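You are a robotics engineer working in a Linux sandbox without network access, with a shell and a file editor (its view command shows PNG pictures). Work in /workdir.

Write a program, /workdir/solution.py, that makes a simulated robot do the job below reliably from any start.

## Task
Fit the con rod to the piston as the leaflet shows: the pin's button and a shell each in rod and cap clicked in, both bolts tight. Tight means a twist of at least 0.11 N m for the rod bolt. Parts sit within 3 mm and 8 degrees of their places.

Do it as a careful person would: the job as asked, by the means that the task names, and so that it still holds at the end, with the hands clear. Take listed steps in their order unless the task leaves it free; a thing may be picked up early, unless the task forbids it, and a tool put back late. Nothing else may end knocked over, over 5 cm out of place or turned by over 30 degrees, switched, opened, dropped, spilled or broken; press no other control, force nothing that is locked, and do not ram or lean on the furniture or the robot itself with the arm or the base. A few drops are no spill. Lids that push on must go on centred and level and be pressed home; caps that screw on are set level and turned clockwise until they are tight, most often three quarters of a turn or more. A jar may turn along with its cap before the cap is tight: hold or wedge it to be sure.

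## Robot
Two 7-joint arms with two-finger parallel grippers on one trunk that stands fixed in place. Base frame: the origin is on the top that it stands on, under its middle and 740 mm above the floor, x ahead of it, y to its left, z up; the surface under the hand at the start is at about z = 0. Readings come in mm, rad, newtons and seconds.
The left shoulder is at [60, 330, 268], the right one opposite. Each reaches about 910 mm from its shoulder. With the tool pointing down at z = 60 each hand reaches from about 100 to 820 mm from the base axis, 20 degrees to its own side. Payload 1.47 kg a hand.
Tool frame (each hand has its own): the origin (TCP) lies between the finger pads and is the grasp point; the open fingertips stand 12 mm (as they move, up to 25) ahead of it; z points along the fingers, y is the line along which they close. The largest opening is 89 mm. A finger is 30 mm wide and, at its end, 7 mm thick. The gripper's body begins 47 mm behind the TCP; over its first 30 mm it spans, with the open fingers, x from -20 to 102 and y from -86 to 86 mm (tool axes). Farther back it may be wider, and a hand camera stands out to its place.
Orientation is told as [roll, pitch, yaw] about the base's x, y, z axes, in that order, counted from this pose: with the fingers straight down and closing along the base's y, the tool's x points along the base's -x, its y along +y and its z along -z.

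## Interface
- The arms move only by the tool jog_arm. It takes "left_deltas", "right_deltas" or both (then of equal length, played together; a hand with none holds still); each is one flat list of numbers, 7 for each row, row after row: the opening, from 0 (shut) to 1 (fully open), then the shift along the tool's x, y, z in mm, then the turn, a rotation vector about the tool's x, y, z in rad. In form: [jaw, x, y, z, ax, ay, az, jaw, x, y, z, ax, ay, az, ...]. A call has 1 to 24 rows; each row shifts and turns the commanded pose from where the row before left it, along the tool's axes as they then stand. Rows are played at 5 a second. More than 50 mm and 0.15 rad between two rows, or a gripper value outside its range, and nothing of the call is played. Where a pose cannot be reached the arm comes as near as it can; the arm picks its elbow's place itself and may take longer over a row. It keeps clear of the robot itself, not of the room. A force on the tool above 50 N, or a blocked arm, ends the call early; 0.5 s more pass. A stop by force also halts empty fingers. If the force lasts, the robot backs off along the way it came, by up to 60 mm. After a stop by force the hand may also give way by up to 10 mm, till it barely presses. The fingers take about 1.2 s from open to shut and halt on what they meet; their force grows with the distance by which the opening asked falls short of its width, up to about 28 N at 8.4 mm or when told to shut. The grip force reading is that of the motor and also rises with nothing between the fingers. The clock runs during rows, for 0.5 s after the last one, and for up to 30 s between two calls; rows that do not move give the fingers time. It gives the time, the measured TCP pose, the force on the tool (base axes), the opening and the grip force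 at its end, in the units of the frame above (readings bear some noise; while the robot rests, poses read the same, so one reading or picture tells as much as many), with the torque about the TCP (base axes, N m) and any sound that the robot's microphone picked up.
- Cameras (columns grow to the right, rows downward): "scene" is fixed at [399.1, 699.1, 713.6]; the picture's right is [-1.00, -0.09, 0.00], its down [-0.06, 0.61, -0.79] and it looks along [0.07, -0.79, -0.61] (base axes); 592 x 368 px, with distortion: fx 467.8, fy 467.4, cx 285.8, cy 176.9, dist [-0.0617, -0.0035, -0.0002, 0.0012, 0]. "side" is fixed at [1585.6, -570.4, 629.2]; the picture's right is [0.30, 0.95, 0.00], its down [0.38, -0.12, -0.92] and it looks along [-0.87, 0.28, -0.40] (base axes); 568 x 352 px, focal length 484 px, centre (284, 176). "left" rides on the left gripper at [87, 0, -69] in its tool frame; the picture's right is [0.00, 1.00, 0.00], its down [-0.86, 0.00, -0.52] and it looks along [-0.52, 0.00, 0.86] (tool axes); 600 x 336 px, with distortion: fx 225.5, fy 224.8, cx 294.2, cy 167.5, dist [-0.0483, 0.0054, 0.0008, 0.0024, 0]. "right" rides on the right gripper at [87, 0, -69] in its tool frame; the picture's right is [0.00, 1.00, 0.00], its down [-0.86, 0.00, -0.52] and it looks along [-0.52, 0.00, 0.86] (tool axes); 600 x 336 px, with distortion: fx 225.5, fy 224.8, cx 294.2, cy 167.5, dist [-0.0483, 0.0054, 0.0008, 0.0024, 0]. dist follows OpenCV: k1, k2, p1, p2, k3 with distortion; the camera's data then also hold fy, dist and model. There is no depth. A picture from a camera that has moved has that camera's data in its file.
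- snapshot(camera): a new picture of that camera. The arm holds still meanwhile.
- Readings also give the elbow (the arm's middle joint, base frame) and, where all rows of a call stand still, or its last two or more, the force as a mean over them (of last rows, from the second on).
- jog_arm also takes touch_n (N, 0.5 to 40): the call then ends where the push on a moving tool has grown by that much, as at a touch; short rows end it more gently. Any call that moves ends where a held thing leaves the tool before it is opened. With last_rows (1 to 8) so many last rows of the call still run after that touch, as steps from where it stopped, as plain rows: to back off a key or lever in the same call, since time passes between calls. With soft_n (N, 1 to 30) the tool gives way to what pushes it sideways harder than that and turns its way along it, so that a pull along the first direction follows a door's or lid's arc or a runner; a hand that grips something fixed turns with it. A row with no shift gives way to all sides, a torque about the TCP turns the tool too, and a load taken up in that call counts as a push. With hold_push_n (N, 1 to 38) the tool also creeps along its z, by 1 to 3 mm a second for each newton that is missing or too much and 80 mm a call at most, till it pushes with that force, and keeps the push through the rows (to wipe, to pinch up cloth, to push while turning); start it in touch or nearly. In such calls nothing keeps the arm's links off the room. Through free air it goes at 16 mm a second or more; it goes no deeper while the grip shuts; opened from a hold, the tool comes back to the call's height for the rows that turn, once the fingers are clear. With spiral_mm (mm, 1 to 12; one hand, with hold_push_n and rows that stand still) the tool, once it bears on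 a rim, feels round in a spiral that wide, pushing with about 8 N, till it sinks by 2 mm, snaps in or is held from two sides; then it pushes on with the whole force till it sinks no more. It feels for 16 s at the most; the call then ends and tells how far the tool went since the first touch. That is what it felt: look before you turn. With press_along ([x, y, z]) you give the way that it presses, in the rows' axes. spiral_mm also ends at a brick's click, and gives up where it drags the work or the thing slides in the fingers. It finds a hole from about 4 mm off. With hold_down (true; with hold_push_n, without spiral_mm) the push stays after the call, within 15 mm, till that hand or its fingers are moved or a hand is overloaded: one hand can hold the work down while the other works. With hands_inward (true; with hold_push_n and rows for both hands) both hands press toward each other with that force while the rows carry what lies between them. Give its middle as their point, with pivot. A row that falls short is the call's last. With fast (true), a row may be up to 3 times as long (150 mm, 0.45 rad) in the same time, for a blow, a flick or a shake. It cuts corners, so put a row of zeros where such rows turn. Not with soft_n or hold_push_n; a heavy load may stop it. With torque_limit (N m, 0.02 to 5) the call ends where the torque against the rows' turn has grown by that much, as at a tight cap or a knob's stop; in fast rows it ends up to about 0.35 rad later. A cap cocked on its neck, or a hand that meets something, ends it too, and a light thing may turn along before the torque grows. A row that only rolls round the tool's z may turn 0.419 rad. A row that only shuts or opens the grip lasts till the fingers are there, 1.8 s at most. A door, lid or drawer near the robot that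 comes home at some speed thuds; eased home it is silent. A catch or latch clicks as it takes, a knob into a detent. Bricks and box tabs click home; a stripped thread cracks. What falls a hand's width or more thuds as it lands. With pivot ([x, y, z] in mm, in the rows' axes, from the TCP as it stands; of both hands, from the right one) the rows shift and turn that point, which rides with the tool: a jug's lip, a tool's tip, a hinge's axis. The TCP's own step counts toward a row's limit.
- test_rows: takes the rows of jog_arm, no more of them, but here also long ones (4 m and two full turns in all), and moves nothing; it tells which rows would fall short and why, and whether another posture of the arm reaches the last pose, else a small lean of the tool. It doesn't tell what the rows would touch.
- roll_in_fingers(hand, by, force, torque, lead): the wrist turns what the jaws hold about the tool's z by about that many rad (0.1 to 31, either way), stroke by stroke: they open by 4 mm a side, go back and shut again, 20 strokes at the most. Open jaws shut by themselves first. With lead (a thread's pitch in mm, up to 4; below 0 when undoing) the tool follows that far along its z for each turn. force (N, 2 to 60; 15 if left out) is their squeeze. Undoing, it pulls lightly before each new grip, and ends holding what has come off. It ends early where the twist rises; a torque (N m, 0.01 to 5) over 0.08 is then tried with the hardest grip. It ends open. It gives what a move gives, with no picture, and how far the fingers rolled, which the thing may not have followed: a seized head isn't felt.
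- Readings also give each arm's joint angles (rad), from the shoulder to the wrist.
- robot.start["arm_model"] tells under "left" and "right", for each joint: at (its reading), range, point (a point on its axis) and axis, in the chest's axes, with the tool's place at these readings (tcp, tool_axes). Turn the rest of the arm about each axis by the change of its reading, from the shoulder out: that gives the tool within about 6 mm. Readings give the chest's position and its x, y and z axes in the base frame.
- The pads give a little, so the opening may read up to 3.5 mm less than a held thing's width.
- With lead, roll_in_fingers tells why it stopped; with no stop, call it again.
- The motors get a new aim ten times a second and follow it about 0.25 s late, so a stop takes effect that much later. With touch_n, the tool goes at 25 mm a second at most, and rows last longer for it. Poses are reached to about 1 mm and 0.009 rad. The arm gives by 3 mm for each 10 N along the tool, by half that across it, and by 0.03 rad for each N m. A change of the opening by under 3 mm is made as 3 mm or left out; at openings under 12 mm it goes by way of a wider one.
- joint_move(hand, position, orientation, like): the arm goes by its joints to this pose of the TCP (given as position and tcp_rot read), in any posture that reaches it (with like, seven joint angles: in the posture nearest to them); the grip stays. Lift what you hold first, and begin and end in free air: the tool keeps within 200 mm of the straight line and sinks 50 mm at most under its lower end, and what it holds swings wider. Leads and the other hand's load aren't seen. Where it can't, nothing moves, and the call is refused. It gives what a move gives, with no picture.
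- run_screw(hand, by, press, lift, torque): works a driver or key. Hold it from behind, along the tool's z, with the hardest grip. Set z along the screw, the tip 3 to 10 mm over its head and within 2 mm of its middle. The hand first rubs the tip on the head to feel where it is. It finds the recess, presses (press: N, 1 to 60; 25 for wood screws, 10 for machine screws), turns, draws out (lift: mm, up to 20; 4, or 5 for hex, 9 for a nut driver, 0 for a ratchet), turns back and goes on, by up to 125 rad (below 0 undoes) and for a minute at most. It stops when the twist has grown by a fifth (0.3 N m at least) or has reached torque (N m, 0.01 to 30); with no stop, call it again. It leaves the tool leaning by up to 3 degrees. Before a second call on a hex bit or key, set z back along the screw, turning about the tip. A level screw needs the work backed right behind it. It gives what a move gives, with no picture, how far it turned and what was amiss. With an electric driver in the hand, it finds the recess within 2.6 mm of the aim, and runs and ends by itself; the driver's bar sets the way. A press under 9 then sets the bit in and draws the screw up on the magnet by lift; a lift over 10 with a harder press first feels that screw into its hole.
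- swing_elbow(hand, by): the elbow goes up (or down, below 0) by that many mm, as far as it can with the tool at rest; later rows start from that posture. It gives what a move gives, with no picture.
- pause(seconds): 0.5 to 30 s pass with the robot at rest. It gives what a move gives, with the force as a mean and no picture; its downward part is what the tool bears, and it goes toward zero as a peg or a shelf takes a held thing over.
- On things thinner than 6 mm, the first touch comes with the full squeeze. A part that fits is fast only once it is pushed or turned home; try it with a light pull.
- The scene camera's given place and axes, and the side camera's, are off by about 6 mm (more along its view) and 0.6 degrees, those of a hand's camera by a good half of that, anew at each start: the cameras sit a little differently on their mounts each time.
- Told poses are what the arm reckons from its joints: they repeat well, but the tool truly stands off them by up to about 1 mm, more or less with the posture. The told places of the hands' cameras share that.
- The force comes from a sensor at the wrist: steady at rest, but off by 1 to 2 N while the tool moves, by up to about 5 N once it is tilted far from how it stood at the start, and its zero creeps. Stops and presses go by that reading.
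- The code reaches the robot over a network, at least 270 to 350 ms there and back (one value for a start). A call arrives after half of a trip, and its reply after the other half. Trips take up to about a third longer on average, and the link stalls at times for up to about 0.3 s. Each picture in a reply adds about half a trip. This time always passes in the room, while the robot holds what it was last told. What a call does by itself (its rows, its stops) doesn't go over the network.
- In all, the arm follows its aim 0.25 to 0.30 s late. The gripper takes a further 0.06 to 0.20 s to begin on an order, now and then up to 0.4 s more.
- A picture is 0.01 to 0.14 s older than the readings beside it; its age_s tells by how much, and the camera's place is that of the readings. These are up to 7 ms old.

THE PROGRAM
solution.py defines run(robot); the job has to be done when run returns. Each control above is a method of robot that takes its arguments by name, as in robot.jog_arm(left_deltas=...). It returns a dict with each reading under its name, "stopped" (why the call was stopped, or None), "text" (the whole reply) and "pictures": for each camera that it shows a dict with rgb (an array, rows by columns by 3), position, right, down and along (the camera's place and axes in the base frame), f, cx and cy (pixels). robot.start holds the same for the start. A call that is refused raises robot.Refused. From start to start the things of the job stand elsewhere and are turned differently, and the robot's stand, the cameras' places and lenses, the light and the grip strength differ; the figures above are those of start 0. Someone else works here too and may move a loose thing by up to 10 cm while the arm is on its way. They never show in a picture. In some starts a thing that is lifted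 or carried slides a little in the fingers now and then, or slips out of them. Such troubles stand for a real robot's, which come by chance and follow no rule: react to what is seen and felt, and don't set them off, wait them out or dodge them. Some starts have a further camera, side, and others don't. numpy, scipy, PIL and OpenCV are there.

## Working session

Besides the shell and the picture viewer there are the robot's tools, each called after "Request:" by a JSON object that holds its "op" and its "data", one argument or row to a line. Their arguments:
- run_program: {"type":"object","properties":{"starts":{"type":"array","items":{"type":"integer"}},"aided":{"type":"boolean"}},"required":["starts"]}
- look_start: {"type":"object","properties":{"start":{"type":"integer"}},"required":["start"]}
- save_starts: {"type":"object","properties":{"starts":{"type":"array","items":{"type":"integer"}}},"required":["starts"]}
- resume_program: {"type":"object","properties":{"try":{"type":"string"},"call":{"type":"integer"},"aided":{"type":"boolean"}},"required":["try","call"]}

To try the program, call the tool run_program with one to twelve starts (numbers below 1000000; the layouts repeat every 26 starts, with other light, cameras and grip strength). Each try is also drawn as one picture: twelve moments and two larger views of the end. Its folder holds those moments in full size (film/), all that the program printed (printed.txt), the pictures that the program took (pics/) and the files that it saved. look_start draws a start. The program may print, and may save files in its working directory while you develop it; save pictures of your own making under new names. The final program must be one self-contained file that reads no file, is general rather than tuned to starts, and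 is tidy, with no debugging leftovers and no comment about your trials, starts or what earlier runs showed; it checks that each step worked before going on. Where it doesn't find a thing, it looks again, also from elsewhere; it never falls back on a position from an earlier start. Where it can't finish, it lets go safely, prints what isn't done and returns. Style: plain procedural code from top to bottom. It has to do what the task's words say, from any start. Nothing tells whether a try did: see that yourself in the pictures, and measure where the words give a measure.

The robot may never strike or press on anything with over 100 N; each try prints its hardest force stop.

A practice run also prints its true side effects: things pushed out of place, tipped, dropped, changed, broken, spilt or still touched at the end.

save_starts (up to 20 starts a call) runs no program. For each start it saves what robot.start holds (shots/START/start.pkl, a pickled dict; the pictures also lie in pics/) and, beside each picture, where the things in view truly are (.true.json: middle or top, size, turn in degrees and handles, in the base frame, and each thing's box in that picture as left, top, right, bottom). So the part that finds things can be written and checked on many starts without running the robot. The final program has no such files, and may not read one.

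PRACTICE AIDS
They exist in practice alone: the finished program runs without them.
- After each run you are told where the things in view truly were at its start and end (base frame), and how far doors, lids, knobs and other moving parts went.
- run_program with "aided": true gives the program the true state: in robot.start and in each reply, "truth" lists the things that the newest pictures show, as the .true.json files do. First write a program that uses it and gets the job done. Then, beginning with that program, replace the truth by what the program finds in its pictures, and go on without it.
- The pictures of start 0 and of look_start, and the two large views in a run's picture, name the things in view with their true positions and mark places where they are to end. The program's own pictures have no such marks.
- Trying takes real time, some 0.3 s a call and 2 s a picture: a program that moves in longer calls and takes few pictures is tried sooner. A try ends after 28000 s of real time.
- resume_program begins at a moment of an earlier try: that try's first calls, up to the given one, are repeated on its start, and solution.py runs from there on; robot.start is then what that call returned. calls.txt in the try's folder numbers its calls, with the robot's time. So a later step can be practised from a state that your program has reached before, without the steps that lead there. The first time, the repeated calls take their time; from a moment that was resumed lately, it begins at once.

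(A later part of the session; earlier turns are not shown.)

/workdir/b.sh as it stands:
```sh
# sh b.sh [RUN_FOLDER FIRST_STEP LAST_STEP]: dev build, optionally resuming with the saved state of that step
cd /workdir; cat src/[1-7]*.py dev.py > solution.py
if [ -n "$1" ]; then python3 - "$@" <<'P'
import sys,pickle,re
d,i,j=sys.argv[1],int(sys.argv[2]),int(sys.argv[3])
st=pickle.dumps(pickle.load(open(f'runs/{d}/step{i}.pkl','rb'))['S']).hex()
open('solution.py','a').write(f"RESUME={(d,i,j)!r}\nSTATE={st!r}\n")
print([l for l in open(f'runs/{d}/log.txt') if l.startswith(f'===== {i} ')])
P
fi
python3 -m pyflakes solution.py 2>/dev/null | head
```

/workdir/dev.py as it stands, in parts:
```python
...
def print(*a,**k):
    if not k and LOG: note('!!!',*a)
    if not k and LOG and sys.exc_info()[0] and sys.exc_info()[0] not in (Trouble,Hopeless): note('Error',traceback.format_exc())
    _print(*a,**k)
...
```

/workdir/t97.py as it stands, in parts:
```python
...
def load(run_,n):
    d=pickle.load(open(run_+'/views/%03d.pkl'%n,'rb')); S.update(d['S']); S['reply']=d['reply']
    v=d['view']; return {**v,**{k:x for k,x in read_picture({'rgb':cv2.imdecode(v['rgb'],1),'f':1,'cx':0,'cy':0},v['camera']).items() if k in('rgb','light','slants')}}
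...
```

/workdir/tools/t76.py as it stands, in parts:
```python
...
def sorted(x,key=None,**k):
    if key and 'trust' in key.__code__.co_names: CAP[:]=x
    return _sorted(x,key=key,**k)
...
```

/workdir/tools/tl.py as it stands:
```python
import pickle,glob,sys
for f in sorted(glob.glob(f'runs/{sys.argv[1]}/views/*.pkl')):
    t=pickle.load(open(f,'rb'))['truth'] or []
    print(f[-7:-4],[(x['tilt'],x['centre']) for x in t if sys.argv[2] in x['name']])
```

```bash
cd /workdir; sh b.sh; cat src/60_handle.py
```

```text
# ----------------------------------------------------------------------------------------------
# Taking, passing on and putting down
# ----------------------------------------------------------------------------------------------
CRADLE, FAR_OFF = (180, -80, 0), (0, -3000, 0)  # in the fixture's frame: the pin's cradle, and a spot with nothing round it
ROLLING = ("pin", "button")  # these are carried low, since they would roll off the bench after a fall


def known(kind):
    """The loose part of this kind that was seen best, or None."""
    return max((part for part in S["loose"] if part["kind"] == kind), key=trust, default=None)


def find(kind):
    """A loose part of this kind; if none is known for sure, it is looked for where such parts were last, and then all over the bench."""
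    grid = [apply(S["F"], (u, v, 0)) for v in (-130, 40, 210) for u in (-110, 110, -330, 330, -520, 500)]
    places = S["places"].get(kind, [])[:3]
    spots = [place * [1, 1, 0] + side * 70 * EX for place in places for side in SIDES]
    for height in (300, 240):
        for spot in spots + sorted(grid, key=lambda spot: norm(spot - places[0]) if places else 0):
            if known(kind) and trust(known(kind)) > 0.135:
                break
            review(tour([spot], height), spot, 260)
        else:
            S["misses"] = []
        if known(kind):
            note_place(kind, centre(known(kind)))
            return known(kind)
        S["dropped"].add(kind)
    raise Hopeless(f"the {kind} is nowhere to be seen")


def miss(part):
    """Notes that a part was not to be had where it had been seen."""
    S["misses"].append((part["kind"], centre(part)))


def set_held(hand, kind, hold, X):
    S["held"][hand] = {**hold, "kind": kind, "meant": hold.get("meant", hold["part"]), "part": X, "balls": cover_balls(kind, X)}


def let_go(hand, opening):
    set_gap(hand, opening)
    S["held"].pop(hand, None)


def lie_in_fingers(views, held):
    """The pose of a held part in these views, which have the same tool pose, and whether it has slid."""
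    tool, model = views[0]["tool"], SHAPES[held["kind"]]
    T, pad = tool @ held["part"], apply(tool, held["pad"])
    R = axes(pad - views[0]["camera"][:3, 3], tool[:3, 1])
    same, quality = fit(views, model, T, freedoms(pad, R, (0.4, 0.3, 0.15), (0.5, 0.8, 0.5)), search=False)
    if held["kind"] == "pin":
        swung = (frame(pad) @ turn(tool[:3, 1], angle) @ frame(-pad) @ T for angle in rad([-12, -9, -6, -3, 3, 6, 9, 12]))
        other, better = max((fit(views, model, X, freedoms(pad, R, (0.6, 0.3, 0.2), (0.5, 1, 0.5)), search=False) for X in swung), key=lambda found: found[1])
        if better > max(quality + 0.02, 0.35) and gap_between(same, other)[1] > 0.04:
            return other, True
    if quality > 0.55:
        return same, False
    depth = 1.0 if held["kind"] in ("rod", "cap", "lined cap", "copper shell", "bright shell") else 0.25
    other, better = max((fit(views, model, T, freedoms(pad, R, (slide, 0.3, slide * depth), (0.7, 2, 0.7))) for slide in (1.5, 4, 4)), key=lambda found: found[1])
    return (other, True) if better > max(quality + 0.08, 0.25) else (same, False)


def examine(hand):
    """Takes a picture and finds in it how the part lies in the fingers; gives the view, with the part as part of the gripper.

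    A slide is believed only if it still shows together with a second picture, which has another background."""
    view, held, here = look(hand), S["held"][hand], commanded(hand)
    T, slid = lie_in_fingers([view], held)
    if slid:
        glide(hand, here @ shift(z=-25))
        T, slid = lie_in_fingers([view, {**look(hand), "camera": view["camera"], "gripper": view["gripper"]}], held)
        glide(hand, here)
    set_held(hand, held["kind"], held, inv(view["tool"]) @ T)
    view["gripper"] = view["gripper"] + placed(T, PRISMS[held["kind"]])
    return view


def nearest_pick(hand, part, option, stage):
    """The same pick for a part that was seen anew, from the pose at which the hand stands."""
    options = sorted(pick_options(part, option["hold"]), key=lambda o: norm(o["poses"][stage] - option["poses"][stage]) + 10 * o["cost"]
                     + 200 * gap_between(o["poses"][2], option["poses"][2])[1])
    if not options or np.any(np.greater(gap_between(options[0]["poses"][stage], pose(hand)), (25, 0.35))):
        raise Trouble(f"the {part['kind']} lies otherwise than it seemed")
    if not len(course(hand, [pose(hand)] + options[0]["poses"][1:], joints(hand))[0]):
        raise Trouble(f"the {part['kind']} is out of this posture's reach")
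    return options[0]


def update(part):
    set_loose([part if other["name"] == part["name"] else other for other in S["loose"]])
    return next(other for other in S["loose"] if other["T"] is part["T"])


def take(part, option):
    """Looks at a part twice on the way down, grips it and lifts it."""
    kind, hand, hold = part["kind"], option["hand"], option["hold"]
    if reading(hand, "finger_gap") > option["open"] + 10:
        set_gap(hand, option["open"])
    set_gap(take_up(option), option["open"])
    views = [look(hand)]
    review(views, centre(part), 130)
    seen = min((p for p in S["loose"] if p["kind"] == kind), key=lambda p: norm(centre(p) - centre(part)), default=None)
    if not seen or norm(centre(seen) - centre(part)) > 30:
        miss(part)
        raise Trouble(f"the {kind} is not where it was")
    part = update(identify(views, seen) or seen)
    option = nearest_pick(hand, part, option, 0)
    glide(hand, option["poses"][1])
    views.append(read_bench(look(hand)))
    still = judge(views[1:], part)
    if still and (still["score"] * still["edges"] < 0.02 or norm(centre(still) - centre(part)) > 5):
        miss(part)
        review(views[1:], centre(part), 130)
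        glide(hand, option["poses"][0])
        raise Trouble(f"the {kind} is not where it was")
    part = update(identify(views, part) or part)
    option = nearest_pick(hand, part, option, 1)
    above, near, grasp = option["poses"]
    if abs(reading(hand, "finger_gap") - option["open"]) > 3:
        set_gap(hand, option["open"])
    glide(hand, near)
    line(hand, blend(near, grasp, 0.7), grasp, step=4, touch_n=5)
    if gap_between(pose(hand), grasp)[0] > 3 or abs(set_gap(hand, 0) - hold["width"] + 1) > 5:
        set_gap(hand, option["open"])
        line(hand, near, above)
        set_loose([p for p in S["loose"] if p["name"] != part["name"]])
        miss(part)
        lose(kind, centre(part))
        raise Trouble(f"the fingers did not get hold of the {kind}")
    X = inv(pose(hand)) @ option["T"]
    set_held(hand, kind, hold, moved(X, (hold["part"][1, 3] - X[1, 3]) * EY))
    set_loose([p for p in S["loose"] if p["name"] != part["name"]])
    S["misses"] = []
    glide(hand, moved(grasp, 12 * EZ), *([moved(grasp, 28 * EZ)] if kind in ROLLING else [near, blend(near, above, 0.3)]), step=12)
    examine(hand)


def near_edge(spot):
    """How far a spot lies within the strip along the bench's front edge, from which a part may roll off."""
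    return max(BENCH_LOW[1] + 170 - apply(inv(S["F"]), spot)[1], 0)


def lying(kind, rest, spot, angle=0.0):
    T = turn(EZ, angle) @ RESTS[kind][rest][0]
    return {"kind": kind, "rest": rest, "name": "", "score": 0.3, "T": moved(T, (spot - apply(T, MIDDLE[kind])) * [1, 1, 0])}


def detours(kind, onward):
    """For each way to lay a part on the bench, how often it must then be turned over until a hold leads on to its seat,
    and the prospects of each hand and hold by way of the bench."""
    takes = {rest: {number for number, hold in enumerate(HOLDS[kind]) if pick_options(lying(kind, rest, apply(S["F"], FAR_OFF)), hold)}
             for rest, (_, _, rarity) in enumerate(RESTS[kind]) if rarity <= 1}
    leading, turns = {number for (_, number), (cost, _) in onward.items() if cost < np.inf}, {}
    for count in range(3):
        turns = {**{rest: count for rest in takes if takes[rest] & leading}, **turns}
        leading = leading.union(*[takes[rest] for rest in turns])
    return turns, {(hand, number): (HOLDS[kind][number]["cost"] + 5 * min((turns[rest] for rest in turns if number in takes[rest]), default=np.inf), None)
                   for hand, number in onward}


def free_places(kind, rest):
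    """Ways for a part to lie in one of its rests, for each of the handiest free spots. The pin's first rest is its cradle."""
    if (kind, rest) == ("pin", 0):
        return [[lying(kind, rest, apply(S["F"], CRADLE), rotvec(S["F"][:3, :3])[2])]]
    spots = [apply(S["F"], (u, v, 0)) for u in np.arange(-420, 421, 35) for v in np.arange(-170, 250, 35) if abs(u) > 100 or "button" not in S["to fit"]]
    room = distances(np.array([[spot + 10 * EZ, spot + 90 * EZ] for spot in spots]), obstacles()).min(axis=1) - SIZE[kind]
    costs = [norm(spot - (360, 0, 0)) + 0.5 * norm(spot - S["F"][:3, 3]) + 2 * near_edge(spot) + 8 * max(60 - r, 0) for spot, r in zip(spots, room)]
    chosen = []
    for number in np.argsort(costs):
        if room[number] > 30 and len(chosen) < 10 and all(norm(spots[number] - spot) > 65 for spot in chosen):
            chosen.append(spots[number])
    return [[lying(kind, rest, spot, angle) for angle in rad(np.arange(0, 360, 60))] for spot in chosen]


def put_down(hand, onward=None):
    """Lays what a hand holds on a free spot of the bench, from which it can be taken toward its seat if that is asked."""
    held, kind = S["held"][hand], S["held"][hand]["kind"]
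    turns, by_bench = detours(kind, onward or {(hand, number): (0, None) for number in range(len(HOLDS[kind]))})
    best = None
    for rest in sorted(turns, key=lambda rest: (turns[rest], RESTS[kind][rest][2])):
        for count, parts in enumerate(free_places(kind, rest)):
            for part in parts:
                option = cheapest(pick_options(part, held), [hand])
                again = option and (plan_pick(part, by_bench if turns[rest] else onward) if onward else {"cost": 0.0})
                if again and (not best or option["cost"] + again["cost"] < best[0]):
                    best = option["cost"] + again["cost"], option, part
            if best and best[0] < 2 + 1.5 * count + 5 * turns[rest]:
                break
        if best:
            break
    else:
        raise Hopeless(f"there is no way to put the {kind} down")
    _, option, part = best
    go(hand, option["postures"]) if OTHER[hand] in S["held"] else take_up(option)
    examine(hand)
    above, near, grasp = (T @ held["part"] @ inv(S["held"][hand]["part"]) for T in option["poses"])
    line(hand, near, moved(grasp, -4 * EZ), step=4, touch_n=4)
    let_go(hand, option["open"])
    glide(hand, moved(pose(hand), near[:3, 3] - grasp[:3, 3]), above)
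    set_loose(S["loose"] + [part])


def drag_clear(part):
    """Draws a part that no hand can take toward free bench, with shut fingertips set on top of it; a round one goes best lengthwise."""
    kind, others = part["kind"], obstacles([part["name"]])
    axis = part["T"][:3, 2] * [1, 1, 0] * (kind in ROUND)
    points = apply(part["T"], POINTS[kind][:300])
    top = min(points[points[:, 2] > points[:, 2].max() - 2], key=lambda point: norm(point - centre(part)))
    touches = [(tips["cost"], frame(top) @ G @ inv(tips["part"])) for tips in fingertips((0, 0, 0), (0, 25, 45)) for G in spins(12)]
    touches = [(cost, passage([moved(on, 100 * EZ), on], [0], [part["name"]]), on) for cost, on in touches]
    options = []
    for way in (70 * heading(angle) for angle in rad(np.arange(0, 360, 30))):
        room = distances(points + np.linspace(0, 1, 8)[:, None, None] * way, others).min(axis=1)
        cost = max(4 - room[-1] / 25, 0) + norm(top + way - (380, 0, 0)) / 100 + near_edge(top + way) / 30 + norm(np.cross(way, axis)) / 35
        for tilted, tight, on in touches if room.min() > min(room[0], 0) - 1 else ():
            poses = [moved(on, 100 * EZ), moved(on, 12 * EZ), on, moved(on, way), moved(on, way + 80 * EZ)]
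            options.append({"poses": poses, "cost": cost + tilted + tight})
    options = sorted((o for o in options if o["cost"] < np.inf), key=lambda o: o["cost"])[:200]
    option = cheapest([{**o, "cost": o["cost"] + passage(o["poses"][2:], [0], [part["name"]]) / 2} for o in options])
    set_loose([p for p in S["loose"] if option or p["name"] != part["name"]])
    if option:
        set_gap(option["hand"], 0)
        hand, (_, near, on, there, away) = take_up(option), option["poses"]
        overlap, shown, _, _ = looks([read_bench(look(hand))], part)
        if overlap > 0.25 or shown < 25:
            glide(hand, near)
            line(hand, moved(on, -8 * EZ), step=2, touch_n=3)
            play(hand, rows_between(hand, on, there, 3), hold_push_n=9 if kind == "rod" else 4, press_along=(-EZ @ on[:3, :3]).tolist())
            S["aim"][hand] = pose(hand)
            glide(hand, moved(pose(hand), away[:3, 3] - there[:3, 3]))
        set_loose([p for p in S["loose"] if p["name"] != part["name"]])
    miss(part)
    lose(kind, centre(part))


def hand_over(giver, hold, relative):
    """Passes a part in mid-air to the other hand, which takes it at this pose in the giver's tool frame."""
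    taker, held = OTHER[giver], S["held"][giver]
    inward = {hand: unit((0.25, -np.sign(SHOULDER[hand][1]), -0.5)) for hand in HANDS}
    attitudes = Rotation.random(1500, RANDOM).as_matrix()
    attitudes = attitudes[np.argsort(-attitudes[:, :, 2] @ inward[giver] - attitudes @ relative[:3, 2] @ inward[taker])[:40]]
    spots = sorted(((x, y, z) for x in (270, 360, 480) for y in (-130, 0, 130) for z in (170, 260, 380)),
                   key=lambda spot: spot[2] + abs(spot[1]) + 3 * max(200 - norm(spot[:2] - S["F"][:2, 3]), 0) + 3 * near_edge(spot))
    best = None
    for count, (R, spot) in enumerate((R, spot) for spot in spots for R in attitudes):
        if best and best[0] < 1 + count / 40:
            break
        giving, taking = [frame(spot, R), frame(spot, R) @ shift(z=-70)], [frame(spot, R) @ relative @ shift(z=z) for z in (-75, 0)]
        cost = passage(giving, [held["open"]], ()) + passage(taking, [hold["open"]], ())
        first, mine = course(giver, giving) if cost < np.inf else ([], [])
        second, theirs = course(taker, taking, other=arm_cover(giver, mine[0])[:len(ARM_BALLS)]) if len(mine) else ([], [])
        if len(theirs) and (not best or cost + first[0] + second[0] < best[0]):
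            best = cost + first[0] + second[0], mine, theirs
    if not best:
        raise Trouble("the hands found no place to meet")
    take_up({"hand": giver, "postures": best[1]})
    examine(giver)
    set_gap(taker, hold["open"])
    go(taker, best[2])
    kind, G = held["kind"], inv(held["part"]) @ relative @ hold["part"]
    T = pose(giver) @ S["held"][giver]["part"]
    for back in (75, 35):
        glide(taker, T @ G @ inv(hold["part"]) @ shift(z=-back))
        seen, quality = fit([look(taker)], SHAPES[kind], T, freedoms(apply(T, MIDDLE[kind]), np.eye(3), (1.2, 1.2, 1.2), (1, 1, 1)))
        T = seen if quality > 0.25 else T
    grasp = T @ G @ inv(hold["part"])
    glide(taker, grasp @ shift(z=-25))
    line(taker, grasp, step=4, touch_n=5)
    if gap_between(pose(taker), grasp)[0] > 3 or abs(set_gap(taker, 0) - hold["width"] + 1) > 5:
        set_gap(taker, hold["open"])
        line(taker, grasp @ shift(z=-90))
        raise Trouble(f"the {taker} hand did not get hold of the {kind}")
    set_held(taker, kind, hold, inv(pose(taker)) @ T @ G)
    let_go(giver, held["width"] + 8)
    glide(giver, commanded(giver) @ shift(z=-70), step=12)
    park(giver)
    examine(taker)


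def lay_aside(part):
    """Moves a loose part to a free spot, where it is to lie the way it is laid out if a hold allows that."""
    for hand in list(S["held"]):
        put_down(hand)
    kind = part["kind"]
    option = plan_pick(part, {(hand, number): (hold["cost"] + 6 * (not pick_options(lying(kind, 0, apply(S["F"], FAR_OFF)), hold)), None)
                              for hand in HANDS for number, hold in enumerate(HOLDS[kind])})
    if option:
        take(part, option)
        put_down(option["hand"])
    else:
        drag_clear(part)
        find(kind)


def make_room(kind, seat):
    """Lays aside the loose parts that bar the way into a seat, and gives the prospects for that seat."""
    for hand in [hand for hand, held in S["held"].items() if held["kind"] != kind]:
        put_down(hand)
    for lost in S["dropped"] & set(S["to fit"]) - {kind}:
        find(lost)
    for _ in range(3):
        onward = prospects(kind, seat)
        least = min(cost for cost, _ in onward.values())
        way = free_way(kind, seat) if least > 3 else None
        if not way or way["cost"] + 2.5 >= least:
            break
        balls = gripper_balls(way["hold"]["open"])
        centres = np.array([apply(T, balls[:, :3]) for T in dense(way["poses"], 12, 0.1)])
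        others = [part for part in S["loose"] if part["kind"] != kind and (kind, part["kind"]) != ("bright shell", "cap")]
        if others:
            lay_aside(min(others, key=lambda part: (distances(centres, S["obstacles"][part["name"]]) - balls[:, 3]).min()))
    if least == np.inf:
        raise Trouble(f"no hand gets to the seat of the {kind}")
    return onward


def low_way(hand, options, axis):
    """Of ways into a level seat with this axis, the best when begun level with it; a straight move there is preferred."""
    held, here, straight, swung = S["held"][hand], commanded(hand), [], []
    points = np.c_[apply(held["part"], POINTS[held["kind"]][:200]), np.zeros(200)]
    for option in options:
        inward = [moved(option["poses"][1], 30 * axis + 6 * EZ), *option["poses"][1:]]
        swung.append({**option, "poses": inward, "cost": max(option["cost"], passage(inward[:2], [held["width"]], ASSEMBLY)) + 1})
        poses = [here, moved(inward[0], (here @ held["part"] - inward[0] @ held["part"])[:3, 3]), *inward[:2]]
        strain = course(hand, poses + inward[2:], joints(hand))[0]
        if len(strain) and np.min(tool_room(dense(poses, 12, 0.1), points)) > 5:
            cost = strain[0] + max(option["cost"], passage(poses, [held["width"]], ASSEMBLY))
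            straight.append({**option, "hand": hand, "straight": poses[1:], "cost": cost})
    return min(filter(None, straight + [cheapest(swung, [hand])]), key=lambda option: option["cost"], default=None)


def fetch(kind, seat):
    """Gets a part into a hand that can lead it into its seat, and gives the way to do that."""
    onward = make_room(kind, seat)
    for _ in range(6):
        hand = next(iter(S["held"]), None)
        if not hand:
            part = find(kind)
            option = plan_pick(part, onward)
            if not option or option["cost"] - option["later"] > 4.5:
                aside = plan_pick(part, detours(kind, onward)[1])
                option = aside if aside and (not option or aside["cost"] + 4.5 < option["cost"] - option["later"]) else option
            S["reaches"] += 1
            if not option or S["reaches"] % 5 == 0:
                drag_clear(part)
                raise Trouble(f"the {kind} lay where no hand could take it")
            take(part, option)
            S["reaches"] = 0
            continue
        held = S["held"][hand]
        slide = held["part"] @ inv(held["meant"])
        good = held["fits"] and norm(apply(slide, held["pad"]) - held["pad"]) < 6 and norm(rotvec(slide[:3, :3])) < 0.35
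        options = place_options(seat, SPINS[kind], WAYS[kind], held) if good else []
        direct, low = cheapest(options, [hand]), low_way(hand, options, seat[:3, 2]) if kind in ROLLING else None
        direct = low if direct and low and low["cost"] < direct["cost"] + 2 else direct
        cost, number, relative = min(((c + onward[OTHER[hand], n][0], n, T) for c, n, T in swaps(kind, held)), key=lambda o: o[0], default=(np.inf,) * 3)
        if direct and direct["cost"] < cost + 1:
            return direct
        if cost < np.inf:
            hand_over(hand, HOLDS[kind][number], relative)
        else:
            put_down(hand, onward)
    raise Trouble(f"the {kind} did not come into a good hold")
```

Request:
{"op": "run_program", "data": {
  "starts": [395,396,397],
  "aided": true
}}

```text
start 395: the program ran to its end; ended at 1535 s after 701 calls; force stops 0; side effects: none; picture: runs/080_start395/film.png
truly, at the start (base frame, mm): con rod middle [642.0, -225.0, 12.0], turned 45.0 degrees; gudgeon pin middle [312.0, 0.0, 26.0], turned 135.0 degrees; rod cap middle [345.0, -321.0, 17.0], turned 172.0 degrees; ring dowel middle [370.0, -31.0, 8.0], turned 153.0 degrees; ring dowel middle [203.0, 47.0, 8.0], turned 76.0 degrees; pin button middle [272.0, -98.0, 10.0], turned 55.0 degrees; copper bearing shell middle [391.0, -408.0, 13.0], turned 142.0 degrees; bright bearing shell middle [514.0, -89.0, 13.0], turned 100.0 degrees; rod bolt middle [205.0, 130.0, 6.0], turned 89.0 degrees; rod bolt middle [201.0, -157.0, 6.0], turned -97.0 degrees; slipper piston middle [382.0, -184.0, 45.0], turned 135.0 degrees; leaflet middle [398.0, -631.0, 133.0], turned 129.0 degrees
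truly, at the end (base frame, mm): con rod middle [382.0, -184.0, 115.0], turned -46.0 degrees; gudgeon pin middle [381.0, -184.0, 53.0], turned 134.0 degrees; rod cap middle [382.0, -184.0, 211.0], turned -46.0 degrees; pin button middle [405.0, -161.0, 54.0], turned 135.0 degrees; copper bearing shell middle [382.0, -184.0, 181.0], turned 135.0 degrees; bright bearing shell middle [382.0, -184.0, 207.0], turned -46.0 degrees; rod bolt middle [358.0, -159.0, 211.0], turned -165.0 degrees; rod bolt middle [405.0, -208.0, 211.0], turned 103.0 degrees; leaflet middle [398.0, -631.0, 133.0], turned 129.0 degrees
the first dowel: the dowel has left the fingers; trying again
the first dowel: the dowel is not where it was; trying again
the shell in the rod: the copper shell has left the fingers; trying again
the shell in the rod: the copper shell has left the fingers; trying again
the shell in the rod: the copper shell lies otherwise than it seemed; trying again
the second bolt: the bolt has left the fingers; trying again
The rod is fitted to the piston.

start 396: the program ran to its end; ended at 2295 s after 1109 calls; force stops 0; side effects: none; picture: runs/080_start396/film.png
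truly, at the start (base frame, mm): con rod middle [644.0, -412.0, 12.0], turned 56.0 degrees; gudgeon pin middle [382.0, -71.0, 26.0], turned 135.0 degrees; rod cap middle [507.0, -602.0, 17.0], turned -39.0 degrees; ring dowel middle [310.0, -107.0, 8.0], turned 98.0 degrees; ring dowel middle [497.0, -136.0, 8.0], turned 121.0 degrees; pin button middle [376.0, -394.0, 10.0], turned 162.0 degrees; copper bearing shell middle [599.0, -558.0, 13.0], turned 94.0 degrees; bright bearing shell middle [637.0, -204.0, 13.0], turned -39.0 degrees; rod bolt middle [562.0, -160.0, 6.0], turned -3.0 degrees; rod bolt middle [278.0, -72.0, 6.0], turned 141.0 degrees; leaflet middle [314.0, -641.0, 133.0], turned 136.0 degrees; slipper piston middle [453.0, -255.0, 45.0], turned 135.0 degrees
truly, at the end (base frame, mm): con rod middle [452.0, -254.0, 115.0], turned 134.0 degrees; gudgeon pin middle [452.0, -254.0, 54.0], turned 135.0 degrees; rod cap middle [452.0, -254.0, 211.0], turned -46.0 degrees; pin button middle [475.0, -232.0, 54.0], turned 135.0 degrees; copper bearing shell middle [452.0, -254.0, 181.0], turned -46.0 degrees; bright bearing shell middle [452.0, -254.0, 207.0], turned -46.0 degrees; rod bolt middle [428.0, -230.0, 211.0], turned 62.0 degrees; rod bolt middle [476.0, -279.0, 211.0], turned 101.0 degrees; leaflet middle [313.0, -642.0, 133.0], turned 136.0 degrees
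the shell in the rod: the copper shell has left the fingers; trying again
the shell in the rod: the copper shell has left the fingers; trying again
the cap on the rod: the lined cap has left the fingers; trying again
the cap on the rod: the lined cap has left the fingers; trying again
the first bolt: the bolt is not where it was; trying again
the second bolt: the bolt is not where it was; trying again
the second bolt: the bolt is not where it was; trying again
The rod is fitted to the piston.

start 397: the program ran to its end; ended at 1484 s after 636 calls; force stops 0; side effects: none; picture: runs/080_start397/film.png
truly, at the start (base frame, mm): con rod middle [726.0, -318.0, 12.0], turned 41.0 degrees; gudgeon pin middle [382.0, -71.0, 26.0], turned 135.0 degrees; rod cap middle [550.0, -409.0, 17.0], turned 70.0 degrees; ring dowel middle [262.0, -200.0, 8.0], turned 0.0 degrees; ring dowel middle [448.0, -29.0, 8.0], turned -77.0 degrees; pin button middle [349.0, -311.0, 10.0], turned 3.0 degrees; copper bearing shell middle [772.0, -511.0, 13.0], turned -52.0 degrees; bright bearing shell middle [363.0, -436.0, 13.0], turned 3.0 degrees; rod bolt middle [270.0, 103.0, 6.0], turned 36.0 degrees; rod bolt middle [188.0, 8.0, 6.0], turned -122.0 degrees; slipper piston middle [453.0, -255.0, 45.0], turned 135.0 degrees; leaflet middle [363.0, -703.0, 133.0], turned 127.0 degrees
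truly, at the end (base frame, mm): con rod middle [452.0, -254.0, 115.0], turned 134.0 degrees; gudgeon pin middle [452.0, -255.0, 53.0], turned 135.0 degrees; rod cap middle [452.0, -254.0, 211.0], turned 134.0 degrees; ring dowel middle [476.0, -279.0, 196.0], turned 68.0 degrees; ring dowel middle [429.0, -230.0, 196.0], turned -62.0 degrees; pin button middle [475.0, -232.0, 54.0], turned -45.0 degrees; copper bearing shell middle [452.0, -254.0, 181.0], turned -46.0 degrees; bright bearing shell middle [452.0, -254.0, 207.0], turned 134.0 degrees; rod bolt middle [476.0, -279.0, 211.0], turned 101.0 degrees; rod bolt middle [429.0, -230.0, 211.0], turned 43.0 degrees; leaflet middle [363.0, -703.0, 133.0], turned 127.0 degrees
the cap on the rod: the lined cap has left the fingers; trying again
the second bolt: the bolt has left the fingers; trying again
The rod is fitted to the piston.
```

```bash
cd /workdir; python3 tools/falls.py | grep -i "cap\|^[0-9]"; python3 - <<'P'
import json,glob,numpy as np
for run,lo,hi in (('079_start395',95,135),('079_start397',90,200)):
    fs=sorted(glob.glob(f'runs/{run}/pics/*.json'),key=lambda f:int(f.split('/')[-1].split('_')[0]))
    print(run,len(fs)); print(json.load(open(fs[50])))
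P
```

```text
lined cap    080396 jog at [-256, 219, 88] step [0, 0, 46] went [-27, -7] 28
lined cap    048203 jog at [-147, 117, 89] step [0, -1, 47] went [25, -10] 27
lined cap    060312 jog at [-355, -147, 94] step [-1, 0, 50] went [-39, 1] 38
lined cap    048203 jog at [-144, 133, 103] step [0, 0, 62] went [24, -27] 36
lined cap    080396 jog at [-256, 209, 104] step [0, 0, 62] went [-31, 0] 30
lined cap    049228 jog at [-61, -122, 106] step [0, 0, 64] went [-52, 9] 52
lined cap    080397 jog at [-168, 8, 110] step [-1, 0, 68] went [26, 48] 54
lined cap    060318 joi at [-268, 205, 119] step [-10, -5, 10] went [32, -7] 33
lined cap    03719/ joi at [-52, 110, 120] step [12, 6, 14] went [-5, -14] 14
lined cap    048185 joi at [-316, 161, 130] step [8, 7, 12] went [-22, 29] 36
lined cap    077387 joi at [383, 112, 184] step [15, -42, 11] went [-14, -172] 172
lined cap    077384 joi at [118, -109, 219] step [-31, 16, 2] went [156, 239] 285
lined cap    071325 joi at [-303, -43, 227] step [-4, -22, 12] went [-42, -158] 163
lined cap    0413/l joi at [212, -16, 228] step [-48, 9, 34] went [68, -8] 68
lined cap    077387 joi at [332, 153, 241] step [-11, 37, 12] went [213, 119] 243
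lined cap    051271 joi at [-209, 28, 245] step [-10, -64, 66] went [-96, 52] 109
lined cap    077387 joi at [-88, 166, 292] step [-1, -32, 20] went [-38, 8] 38
96
079_start395 285
{'position': [499.2, -5.0, 147.2], 'right': [0.9867, 0.1623, -0.001], 'down': [0.1397, -0.8463, 0.5142], 'along': [0.0825, -0.5074, -0.8577], 'f': 225.5, 'cx': 294.2, 'cy': 167.5, 'fy': 224.8, 'dist': [-0.0483, 0.0054, 0.0008, 0.0024, 0], 'model': 'radial', 'age_s': 0.106}
079_start397 120
{'position': [448.3, -431.2, 163.1], 'right': [0.0584, -0.9983, -0.001], 'down': [-0.8538, -0.0504, 0.5181], 'along': [-0.5173, -0.0294, -0.8553], 'f': 225.5, 'cx': 294.2, 'cy': 167.5, 'fy': 224.8, 'dist': [-0.0483, 0.0054, 0.0008, 0.0024, 0], 'model': 'radial', 'age_s': 0.038}
```

```bash
cd /workdir; cat > tools/cams.py <<'P'
import json,glob,numpy as np,sys
run,lo,hi=sys.argv[1],int(sys.argv[2]),int(sys.argv[3]); fx,fy,yaw=map(float,sys.argv[4:7])
c,s=np.cos(np.radians(yaw)),np.sin(np.radians(yaw))
for f in sorted(glob.glob(f'runs/{run}/pics/*.json'),key=lambda f:int(f.split('/')[-1].split('_')[0])):
    n=int(f.split('/')[-1].split('_')[0])
    if not lo<=n<=hi: continue
    j=json.load(open(f)); r,d,a=(np.array(j[k]) for k in('right','down','along'))
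    x=-.86*d-.52*a; z=-.52*d+.86*a; p=np.array(j['position'])-87*x+69*z; q=p-[fx,fy,0]
    print(f.split('/')[-1][:-5],p.round().astype(int),'uv',round(c*q[0]+s*q[1]),round(-s*q[0]+c*q[1]),'z',z.round(1))
P
python3 tools/cams.py 079_start395 0 115 382 -184 135 | tail -62; head -5 runs/079_start395/calls.txt; ls runs/079_start395/pics | sed -n 150,160p
```

```text
000_left [462 -27 309] uv 55 -168 z [ 0.  0. -1.]
000_scene [1243 -395  612] uv -758 -460 z [-1.   0.1 -0. ]
000_side [1915 -869  591] uv -1568 -600 z [-0.9  0.4  0.3]
000_right [ 408 -363  278] uv -145 108 z [-0. -0. -1.]
003_left [462 -26 344] uv 55 -168 z [-0.  0. -1.]
006_left [462 -26 344] uv 55 -168 z [-0.  0. -1.]
009_right [ 408 -363  345] uv -145 108 z [ 0. -0. -1.]
012_right [ 408 -363  345] uv -145 108 z [ 0. -0. -1.]
031_left [489 -77 325] uv 0 -151 z [-0.4 -0.4 -0.9]
036_left [270 133 325] uv 303 -145 z [-0.5 -0.  -0.9]
043_right [ 664 -315  326] uv -292 -107 z [ 0.4 -0.4 -0.9]
048_right [ 503 -523  326] uv -325 154 z [-0.4 -0.4 -0.9]
052_right [ 285 -313  326] uv -23 160 z [-0.5  0.  -0.9]
061_right [333 -76 316] uv 111 -42 z [-1.  -0.  -0.3]
067_right [ 646 -230  139] uv -219 -154 z [-0.5  0.5 -0.7]
070_right [ 646 -230   80] uv -219 -154 z [-0.5  0.5 -0.7]
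076_right [ 646 -229   99] uv -219 -155 z [-0.5  0.5 -0.7]
097_right [ 458 -108  167] uv 0 -108 z [-0.5 -0.5 -0.7]
113_right [ 383 -185  263] uv -1 0 z [ 0.  0. -1.]
1 1.1 s jog_arm
2 3.2 s jog_arm
3 3.5 s snapshot
4 5.6 s jog_arm
5 5.9 s snapshot
1471_left.png
1476_left.json
1476_left.png
1479_left.json
1479_left.png
1491_left.json
1491_left.png
149_right.json
149_right.png
1510_left.json
1510_left.png
```

```bash
cd /workdir; python3 tools/cams.py 079_start397 55 115 453 -255 135
```

```text
063_right [ 742 -339  138] uv -264 -145 z [ 0.1 -0.1 -1. ]
066_right [ 745 -338   77] uv -265 -148 z [ 0.1 -0.1 -1. ]
072_right [ 744 -337   95] uv -264 -148 z [ 0.1 -0.1 -1. ]
094_right [ 696 -285  140] uv -193 -150 z [-0.  -0.2 -1. ]
104_right [ 695 -259  140] uv -174 -169 z [ 0.   0.5 -0.9]
107_right [ 695 -278   79] uv -187 -155 z [ 0.   0.5 -0.9]
113_right [ 695 -277   97] uv -187 -155 z [ 0.   0.5 -0.9]
```

```bash
cd /workdir; python3 tools/cams.py 079_start395 380 620 382 -184 135; echo; python3 tools/cams.py 079_start397 380 700 453 -255 135; grep -n pause runs/079_start395/calls.txt | head -4; grep -n pause runs/079_start397/calls.txt
```

```text
389_right [ 346 -321  108] uv -71 122 z [-0.  0. -1.]
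397_right [ 379 -324  153] uv -97 101 z [ 0.  0. -1.]
399_right [ 379 -324   93] uv -97 101 z [-0.  0. -1.]
404_right [ 379 -325  110] uv -98 102 z [ 0.  0. -1.]
442_right [472 -43 195] uv 36 -163 z [ 0.  -0.5 -0.9]
444_right [584 -54 196] uv -51 -235 z [ 0.4 -0.4 -0.9]
450_right [ 316 -320  195] uv -49 143 z [-0.5  0.  -0.9]
456_right [ 390 -347  195] uv -121 110 z [ 0.4  0.4 -0.9]
463_right [ 552 -132  196] uv -83 -157 z [-0.  -0.5 -0.9]
469_right [434 -14 195] uv 83 -157 z [-0.5  0.  -0.9]
473_right [ 432 -329  195] uv -138 67 z [ 0.   0.5 -0.9]
480_right [ 237 -135  195] uv 137 68 z [ 0.5  0.  -0.9]
486_right [ 680 -296  195] uv -290 -131 z [ 0.4 -0.4 -0.9]
492_right [ 613 -419  196] uv -330 3 z [-0.4 -0.4 -0.9]
499_left [277 142 195] uv 305 -156 z [-0.5 -0.  -0.9]
504_right [ 338 -384  196] uv -110 172 z [-0.4 -0.4 -0.9]
507_right [ 277 -378  267] uv -63 211 z [-0.1  0.1 -1. ]
509_right [ 293 -390  266] uv -83 208 z [-0.1 -0.1 -1. ]
511_right [ 311 -340  267] uv -60 160 z [-0.  -0.2 -1. ]
521_left [496 -53 195] uv 12 -174 z [-0.4 -0.4 -0.9]
523_left [610 -42 195] uv -61 -262 z [ 0.  -0.5 -0.9]
532_right [ 450 -320  267] uv -144 48 z [-0.2  0.  -1. ]
535_right [ 444 -347  196] uv -160 71 z [-0.4  0.4 -0.9]
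538_right [ 484 -412  266] uv -233 89 z [-0.2 -0.  -1. ]
544_right [ 506 -566  195] uv -358 182 z [-0.5 -0.  -0.9]
547_right [ 328 -256  267] uv -13 89 z [-0.2 -0.  -1. ]
552_right [ 309 -167  266] uv 64 39 z [ 0.1 -0.1 -1. ]
557_right [ 587 -619  266] uv -453 162 z [ 0.   0.2 -1. ]
562_left [151 -12 265] uv 285 41 z [ 0.1 -0.1 -1. ]
570_right [ 601 -469  217] uv -356 46 z [ 0.  -1.  -0.3]
575_right [ 551 -343  266] uv -231 -7 z [-0.   0.2 -1. ]
587_left [-165   65  216] uv 563 211 z [ 0.7 -0.7 -0.3]
601_right [ 548 -580  267] uv -397 162 z [ 0.2 -0.  -1. ]
604_right [ 534 -326  266] uv -207 -7 z [ 0.2 -0.  -1. ]
607_right [368  12 196] uv 148 -129 z [ 0.4 -0.4 -0.9]
616_left [119  59 195] uv 358 14 z [ 0.  -0.5 -0.9]

380_right [ 548 -410   74] uv -177 43 z [-0.  0. -1.]
389_right [ 550 -409  107] uv -177 40 z [ 0.  0. -1.]
403_right [ 562 -376  152] uv -162 9 z [ 0. -0. -1.]
405_right [ 565 -377   91] uv -166 7 z [-0. -0. -1.]
410_right [ 566 -377  108] uv -166 7 z [-0.  0. -1.]
420_right [ 582 -377  196] uv -178 -5 z [-0.   0.5 -0.9]
427_right [ 518 -402  138] uv -150 58 z [-0.   0.1 -1. ]
430_right [ 518 -400  142] uv -149 57 z [-0.   0.6 -0.8]
432_right [ 517 -400   83] uv -148 57 z [-0.1  0.6 -0.8]
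438_right [ 518 -402  101] uv -150 58 z [-0.1  0.6 -0.8]
444_right [ 477 -600  267] uv -261 227 z [-0.   0.2 -1. ]
448_right [ 582 -357  137] uv -164 -19 z [ 0. -0. -1.]
450_right [ 586 -355   76] uv -165 -23 z [ 0. -0. -1.]
456_right [ 586 -355   94] uv -165 -23 z [-0.  0. -1.]
474_right [ 424 -351  267] uv -47 89 z [ 0.2  0.  -1. ]
476_right [ 563 -351  267] uv -146 -10 z [ 0.2  0.  -1. ]
483_right [ 556 -305  150] uv -108 -38 z [-0.2  0.4 -0.9]
491_right [ 487 -471  267] uv -177 129 z [ 0.   0.2 -1. ]
496_right [ 591 -285  152] uv -119 -77 z [-0.  0. -1.]
498_right [ 593 -283   91] uv -119 -79 z [-0.  0. -1.]
504_right [ 593 -283  109] uv -119 -80 z [ 0.  0. -1.]
516_right [ 455 -154  267] uv 70 -73 z [ 0.1 -0.1 -1. ]
519_right [ 691 -305  196] uv -203 -133 z [ 0.4  0.4 -0.9]
522_right [ 627 -192  267] uv -78 -168 z [-0.1 -0.1 -1. ]
524_right [ 645 -141  267] uv -55 -216 z [-0.  -0.2 -1. ]
530_right [ 473 -474  267] uv -169 140 z [ 0.1  0.1 -1. ]
535_right [ 572 -516  217] uv -269 100 z [ 0.7  0.7 -0.3]
539_right [ 622 -279  195] uv -136 -102 z [-0.   0.5 -0.9]
546_right [ 336 -196  217] uv 124 41 z [ 0.7 -0.7 -0.3]
550_right [ 612 -232  217] uv -96 -129 z [ 0.7 -0.7 -0.3]
557_right [ 534 -638  267] uv -328 213 z [ 0.1  0.1 -1. ]
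563_right [ 466 -124  196] uv 83 -102 z [-0.   0.5 -0.9]
565_right [345 -33 267] uv 233 -81 z [ 0.  -0.2 -1. ]
571_right [ 408 -454  196] uv -109 172 z [-0.4 -0.4 -0.9]
576_right [ 679 -531  217] uv -355 35 z [ 1.  -0.  -0.3]
585_right [ 415 -514  267] uv -156 210 z [ 0.1 -0.1 -1. ]
593_right [ 763 -623  196] uv -480 41 z [ 0.4 -0.4 -0.9]
596_right [ 349 -203  267] uv 110 37 z [-0.1 -0.1 -1. ]
605_left [483  71 267] uv 209 -252 z [-0.2 -0.  -1. ]
614_right [ 671 -732  196] uv -492 183 z [-0.  -0.5 -0.9]
622_right [217 -23 195] uv 331 3 z [-0.4 -0.4 -0.9]
629_right [-103 -170  267] uv 453 333 z [ 0.2  0.  -1. ]
641_left [188  17 268] uv 380 -5 z [-0.   0.2 -1. ]
649_right [234 -93 217] uv 269 40 z [-0.7  0.7 -0.3]
660_right [-287  -50  213] uv 668 378 z [ 0.4 -0.  -0.9]
680_right [ 483 -370  221] uv -102 61 z [ 0.1  0.1 -1. ]
687_right [ 580 -139  170] uv -8 -172 z [ 0.7 -0.7 -0.3]
691_right [ 638 -314  221] uv -173 -89 z [-0.2 -0.  -1. ]
694_right [ 548 -219  220] uv -42 -93 z [ 0.1 -0.1 -1. ]
698_right [ 597 -390  135] uv -197 -6 z [ 0.   0.5 -0.9]
143:143 278.8 s pause
334:334 606.3 s pause
387:387 691.6 s pause
368:368 699.0 s pause
394:394 749.4 s pause
420:420 796.6 s pause
460:460 877.8 s pause
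```

View /workdir/runs/079_start396/film.png

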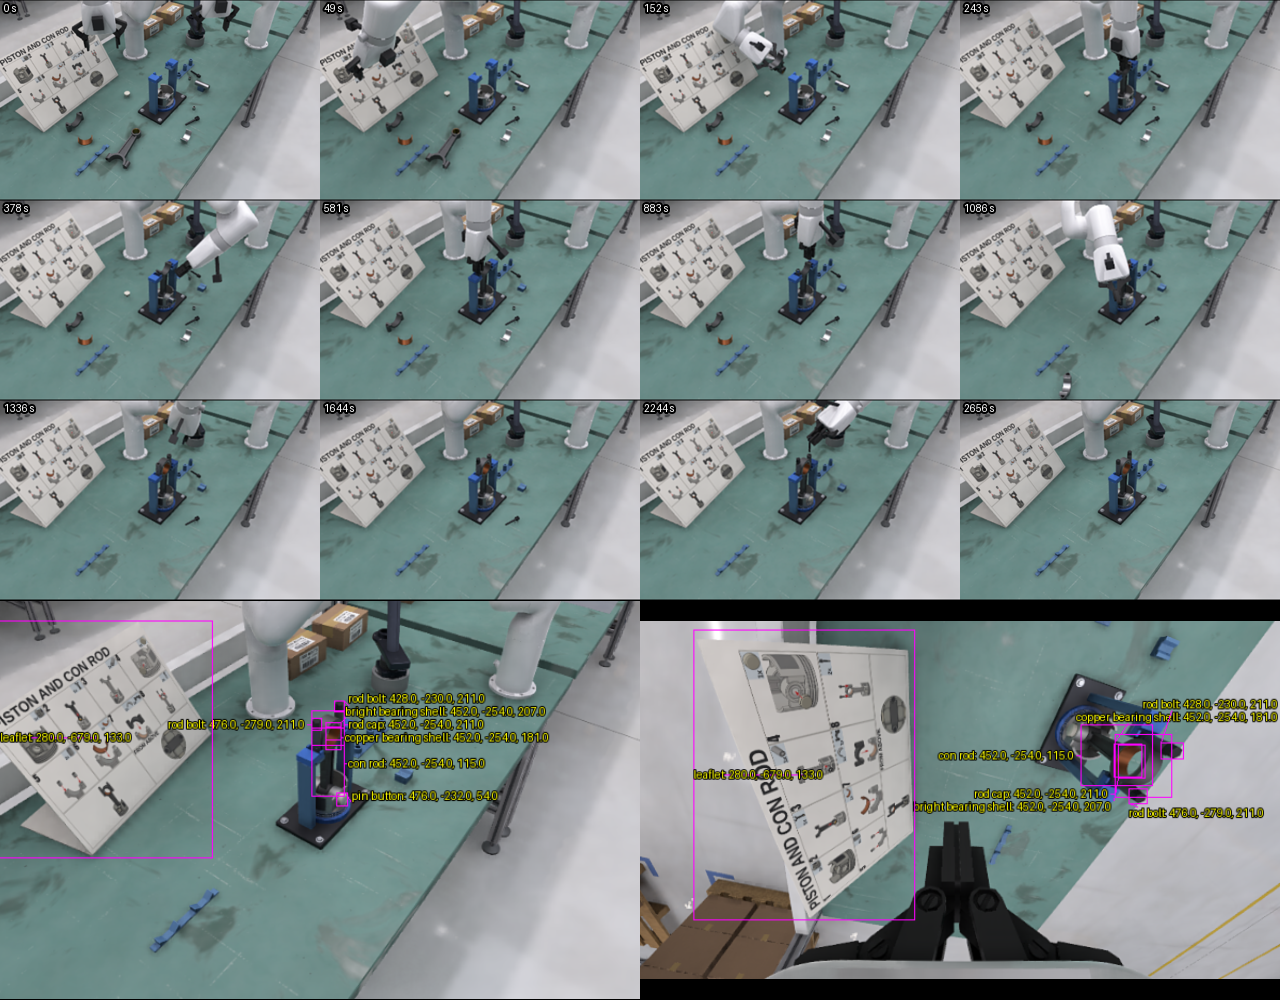

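```bash
cd /workdir; grep -n "=====\|!!!\|# drag\|# lay_aside\|# put_down\|# hand_over" runs/080_start396/log.txt | cut -c1-150; python3 tools/tl.py 080_start396 leaflet | awk '{if ($2!="[]" && $0!=p) print; p=$0}' | cut -d' ' -f1- | uniq -f1 | head -20
```

```text
52:===== 0 the rod in the piston call 50 71s
123:===== 1 getting at the pistons bore call 107 119s
124:===== 2 the pin call 107 120s
167:===== 3 the pins button call 138 150s
230:===== 4 setting the piston as it stood call 189 193s
231:===== 5 the first dowel call 189 193s
279:===== 6 the second dowel call 225 223s
338:===== 7 the shell in the rod call 271 263s
359:!!! the shell in the rod: the copper shell has left the fingers; trying again
396:!!! the shell in the rod: the copper shell has left the fingers; trying again
453:===== 8 the shell in the cap call 359 328s
630:===== 9 the cap on the rod call 504 425s
645:!!! the cap on the rod: the lined cap has left the fingers; trying again
666:!!! the cap on the rod: the lined cap has left the fingers; trying again
741:  # hand_over  50s
776:===== 10 the first bolt call 625 542s
783:!!! the first bolt: the bolt is not where it was; trying again
866:===== 11 the second bolt call 697 603s
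1008:!!! the second bolt: the bolt is not where it was; trying again
1209:!!! the second bolt: the bolt is not where it was; trying again
1290:===== 12 tightening the first bolt call 1053 843s
1319:===== 13 tightening the second bolt call 1078 937s
1350:!!! The rod is fitted to the piston.
1355:===== end 1031s
003 [(0, [314.0, -641.0, 133.0])]
083 [(0, [313.0, -642.0, 133.0])]
```

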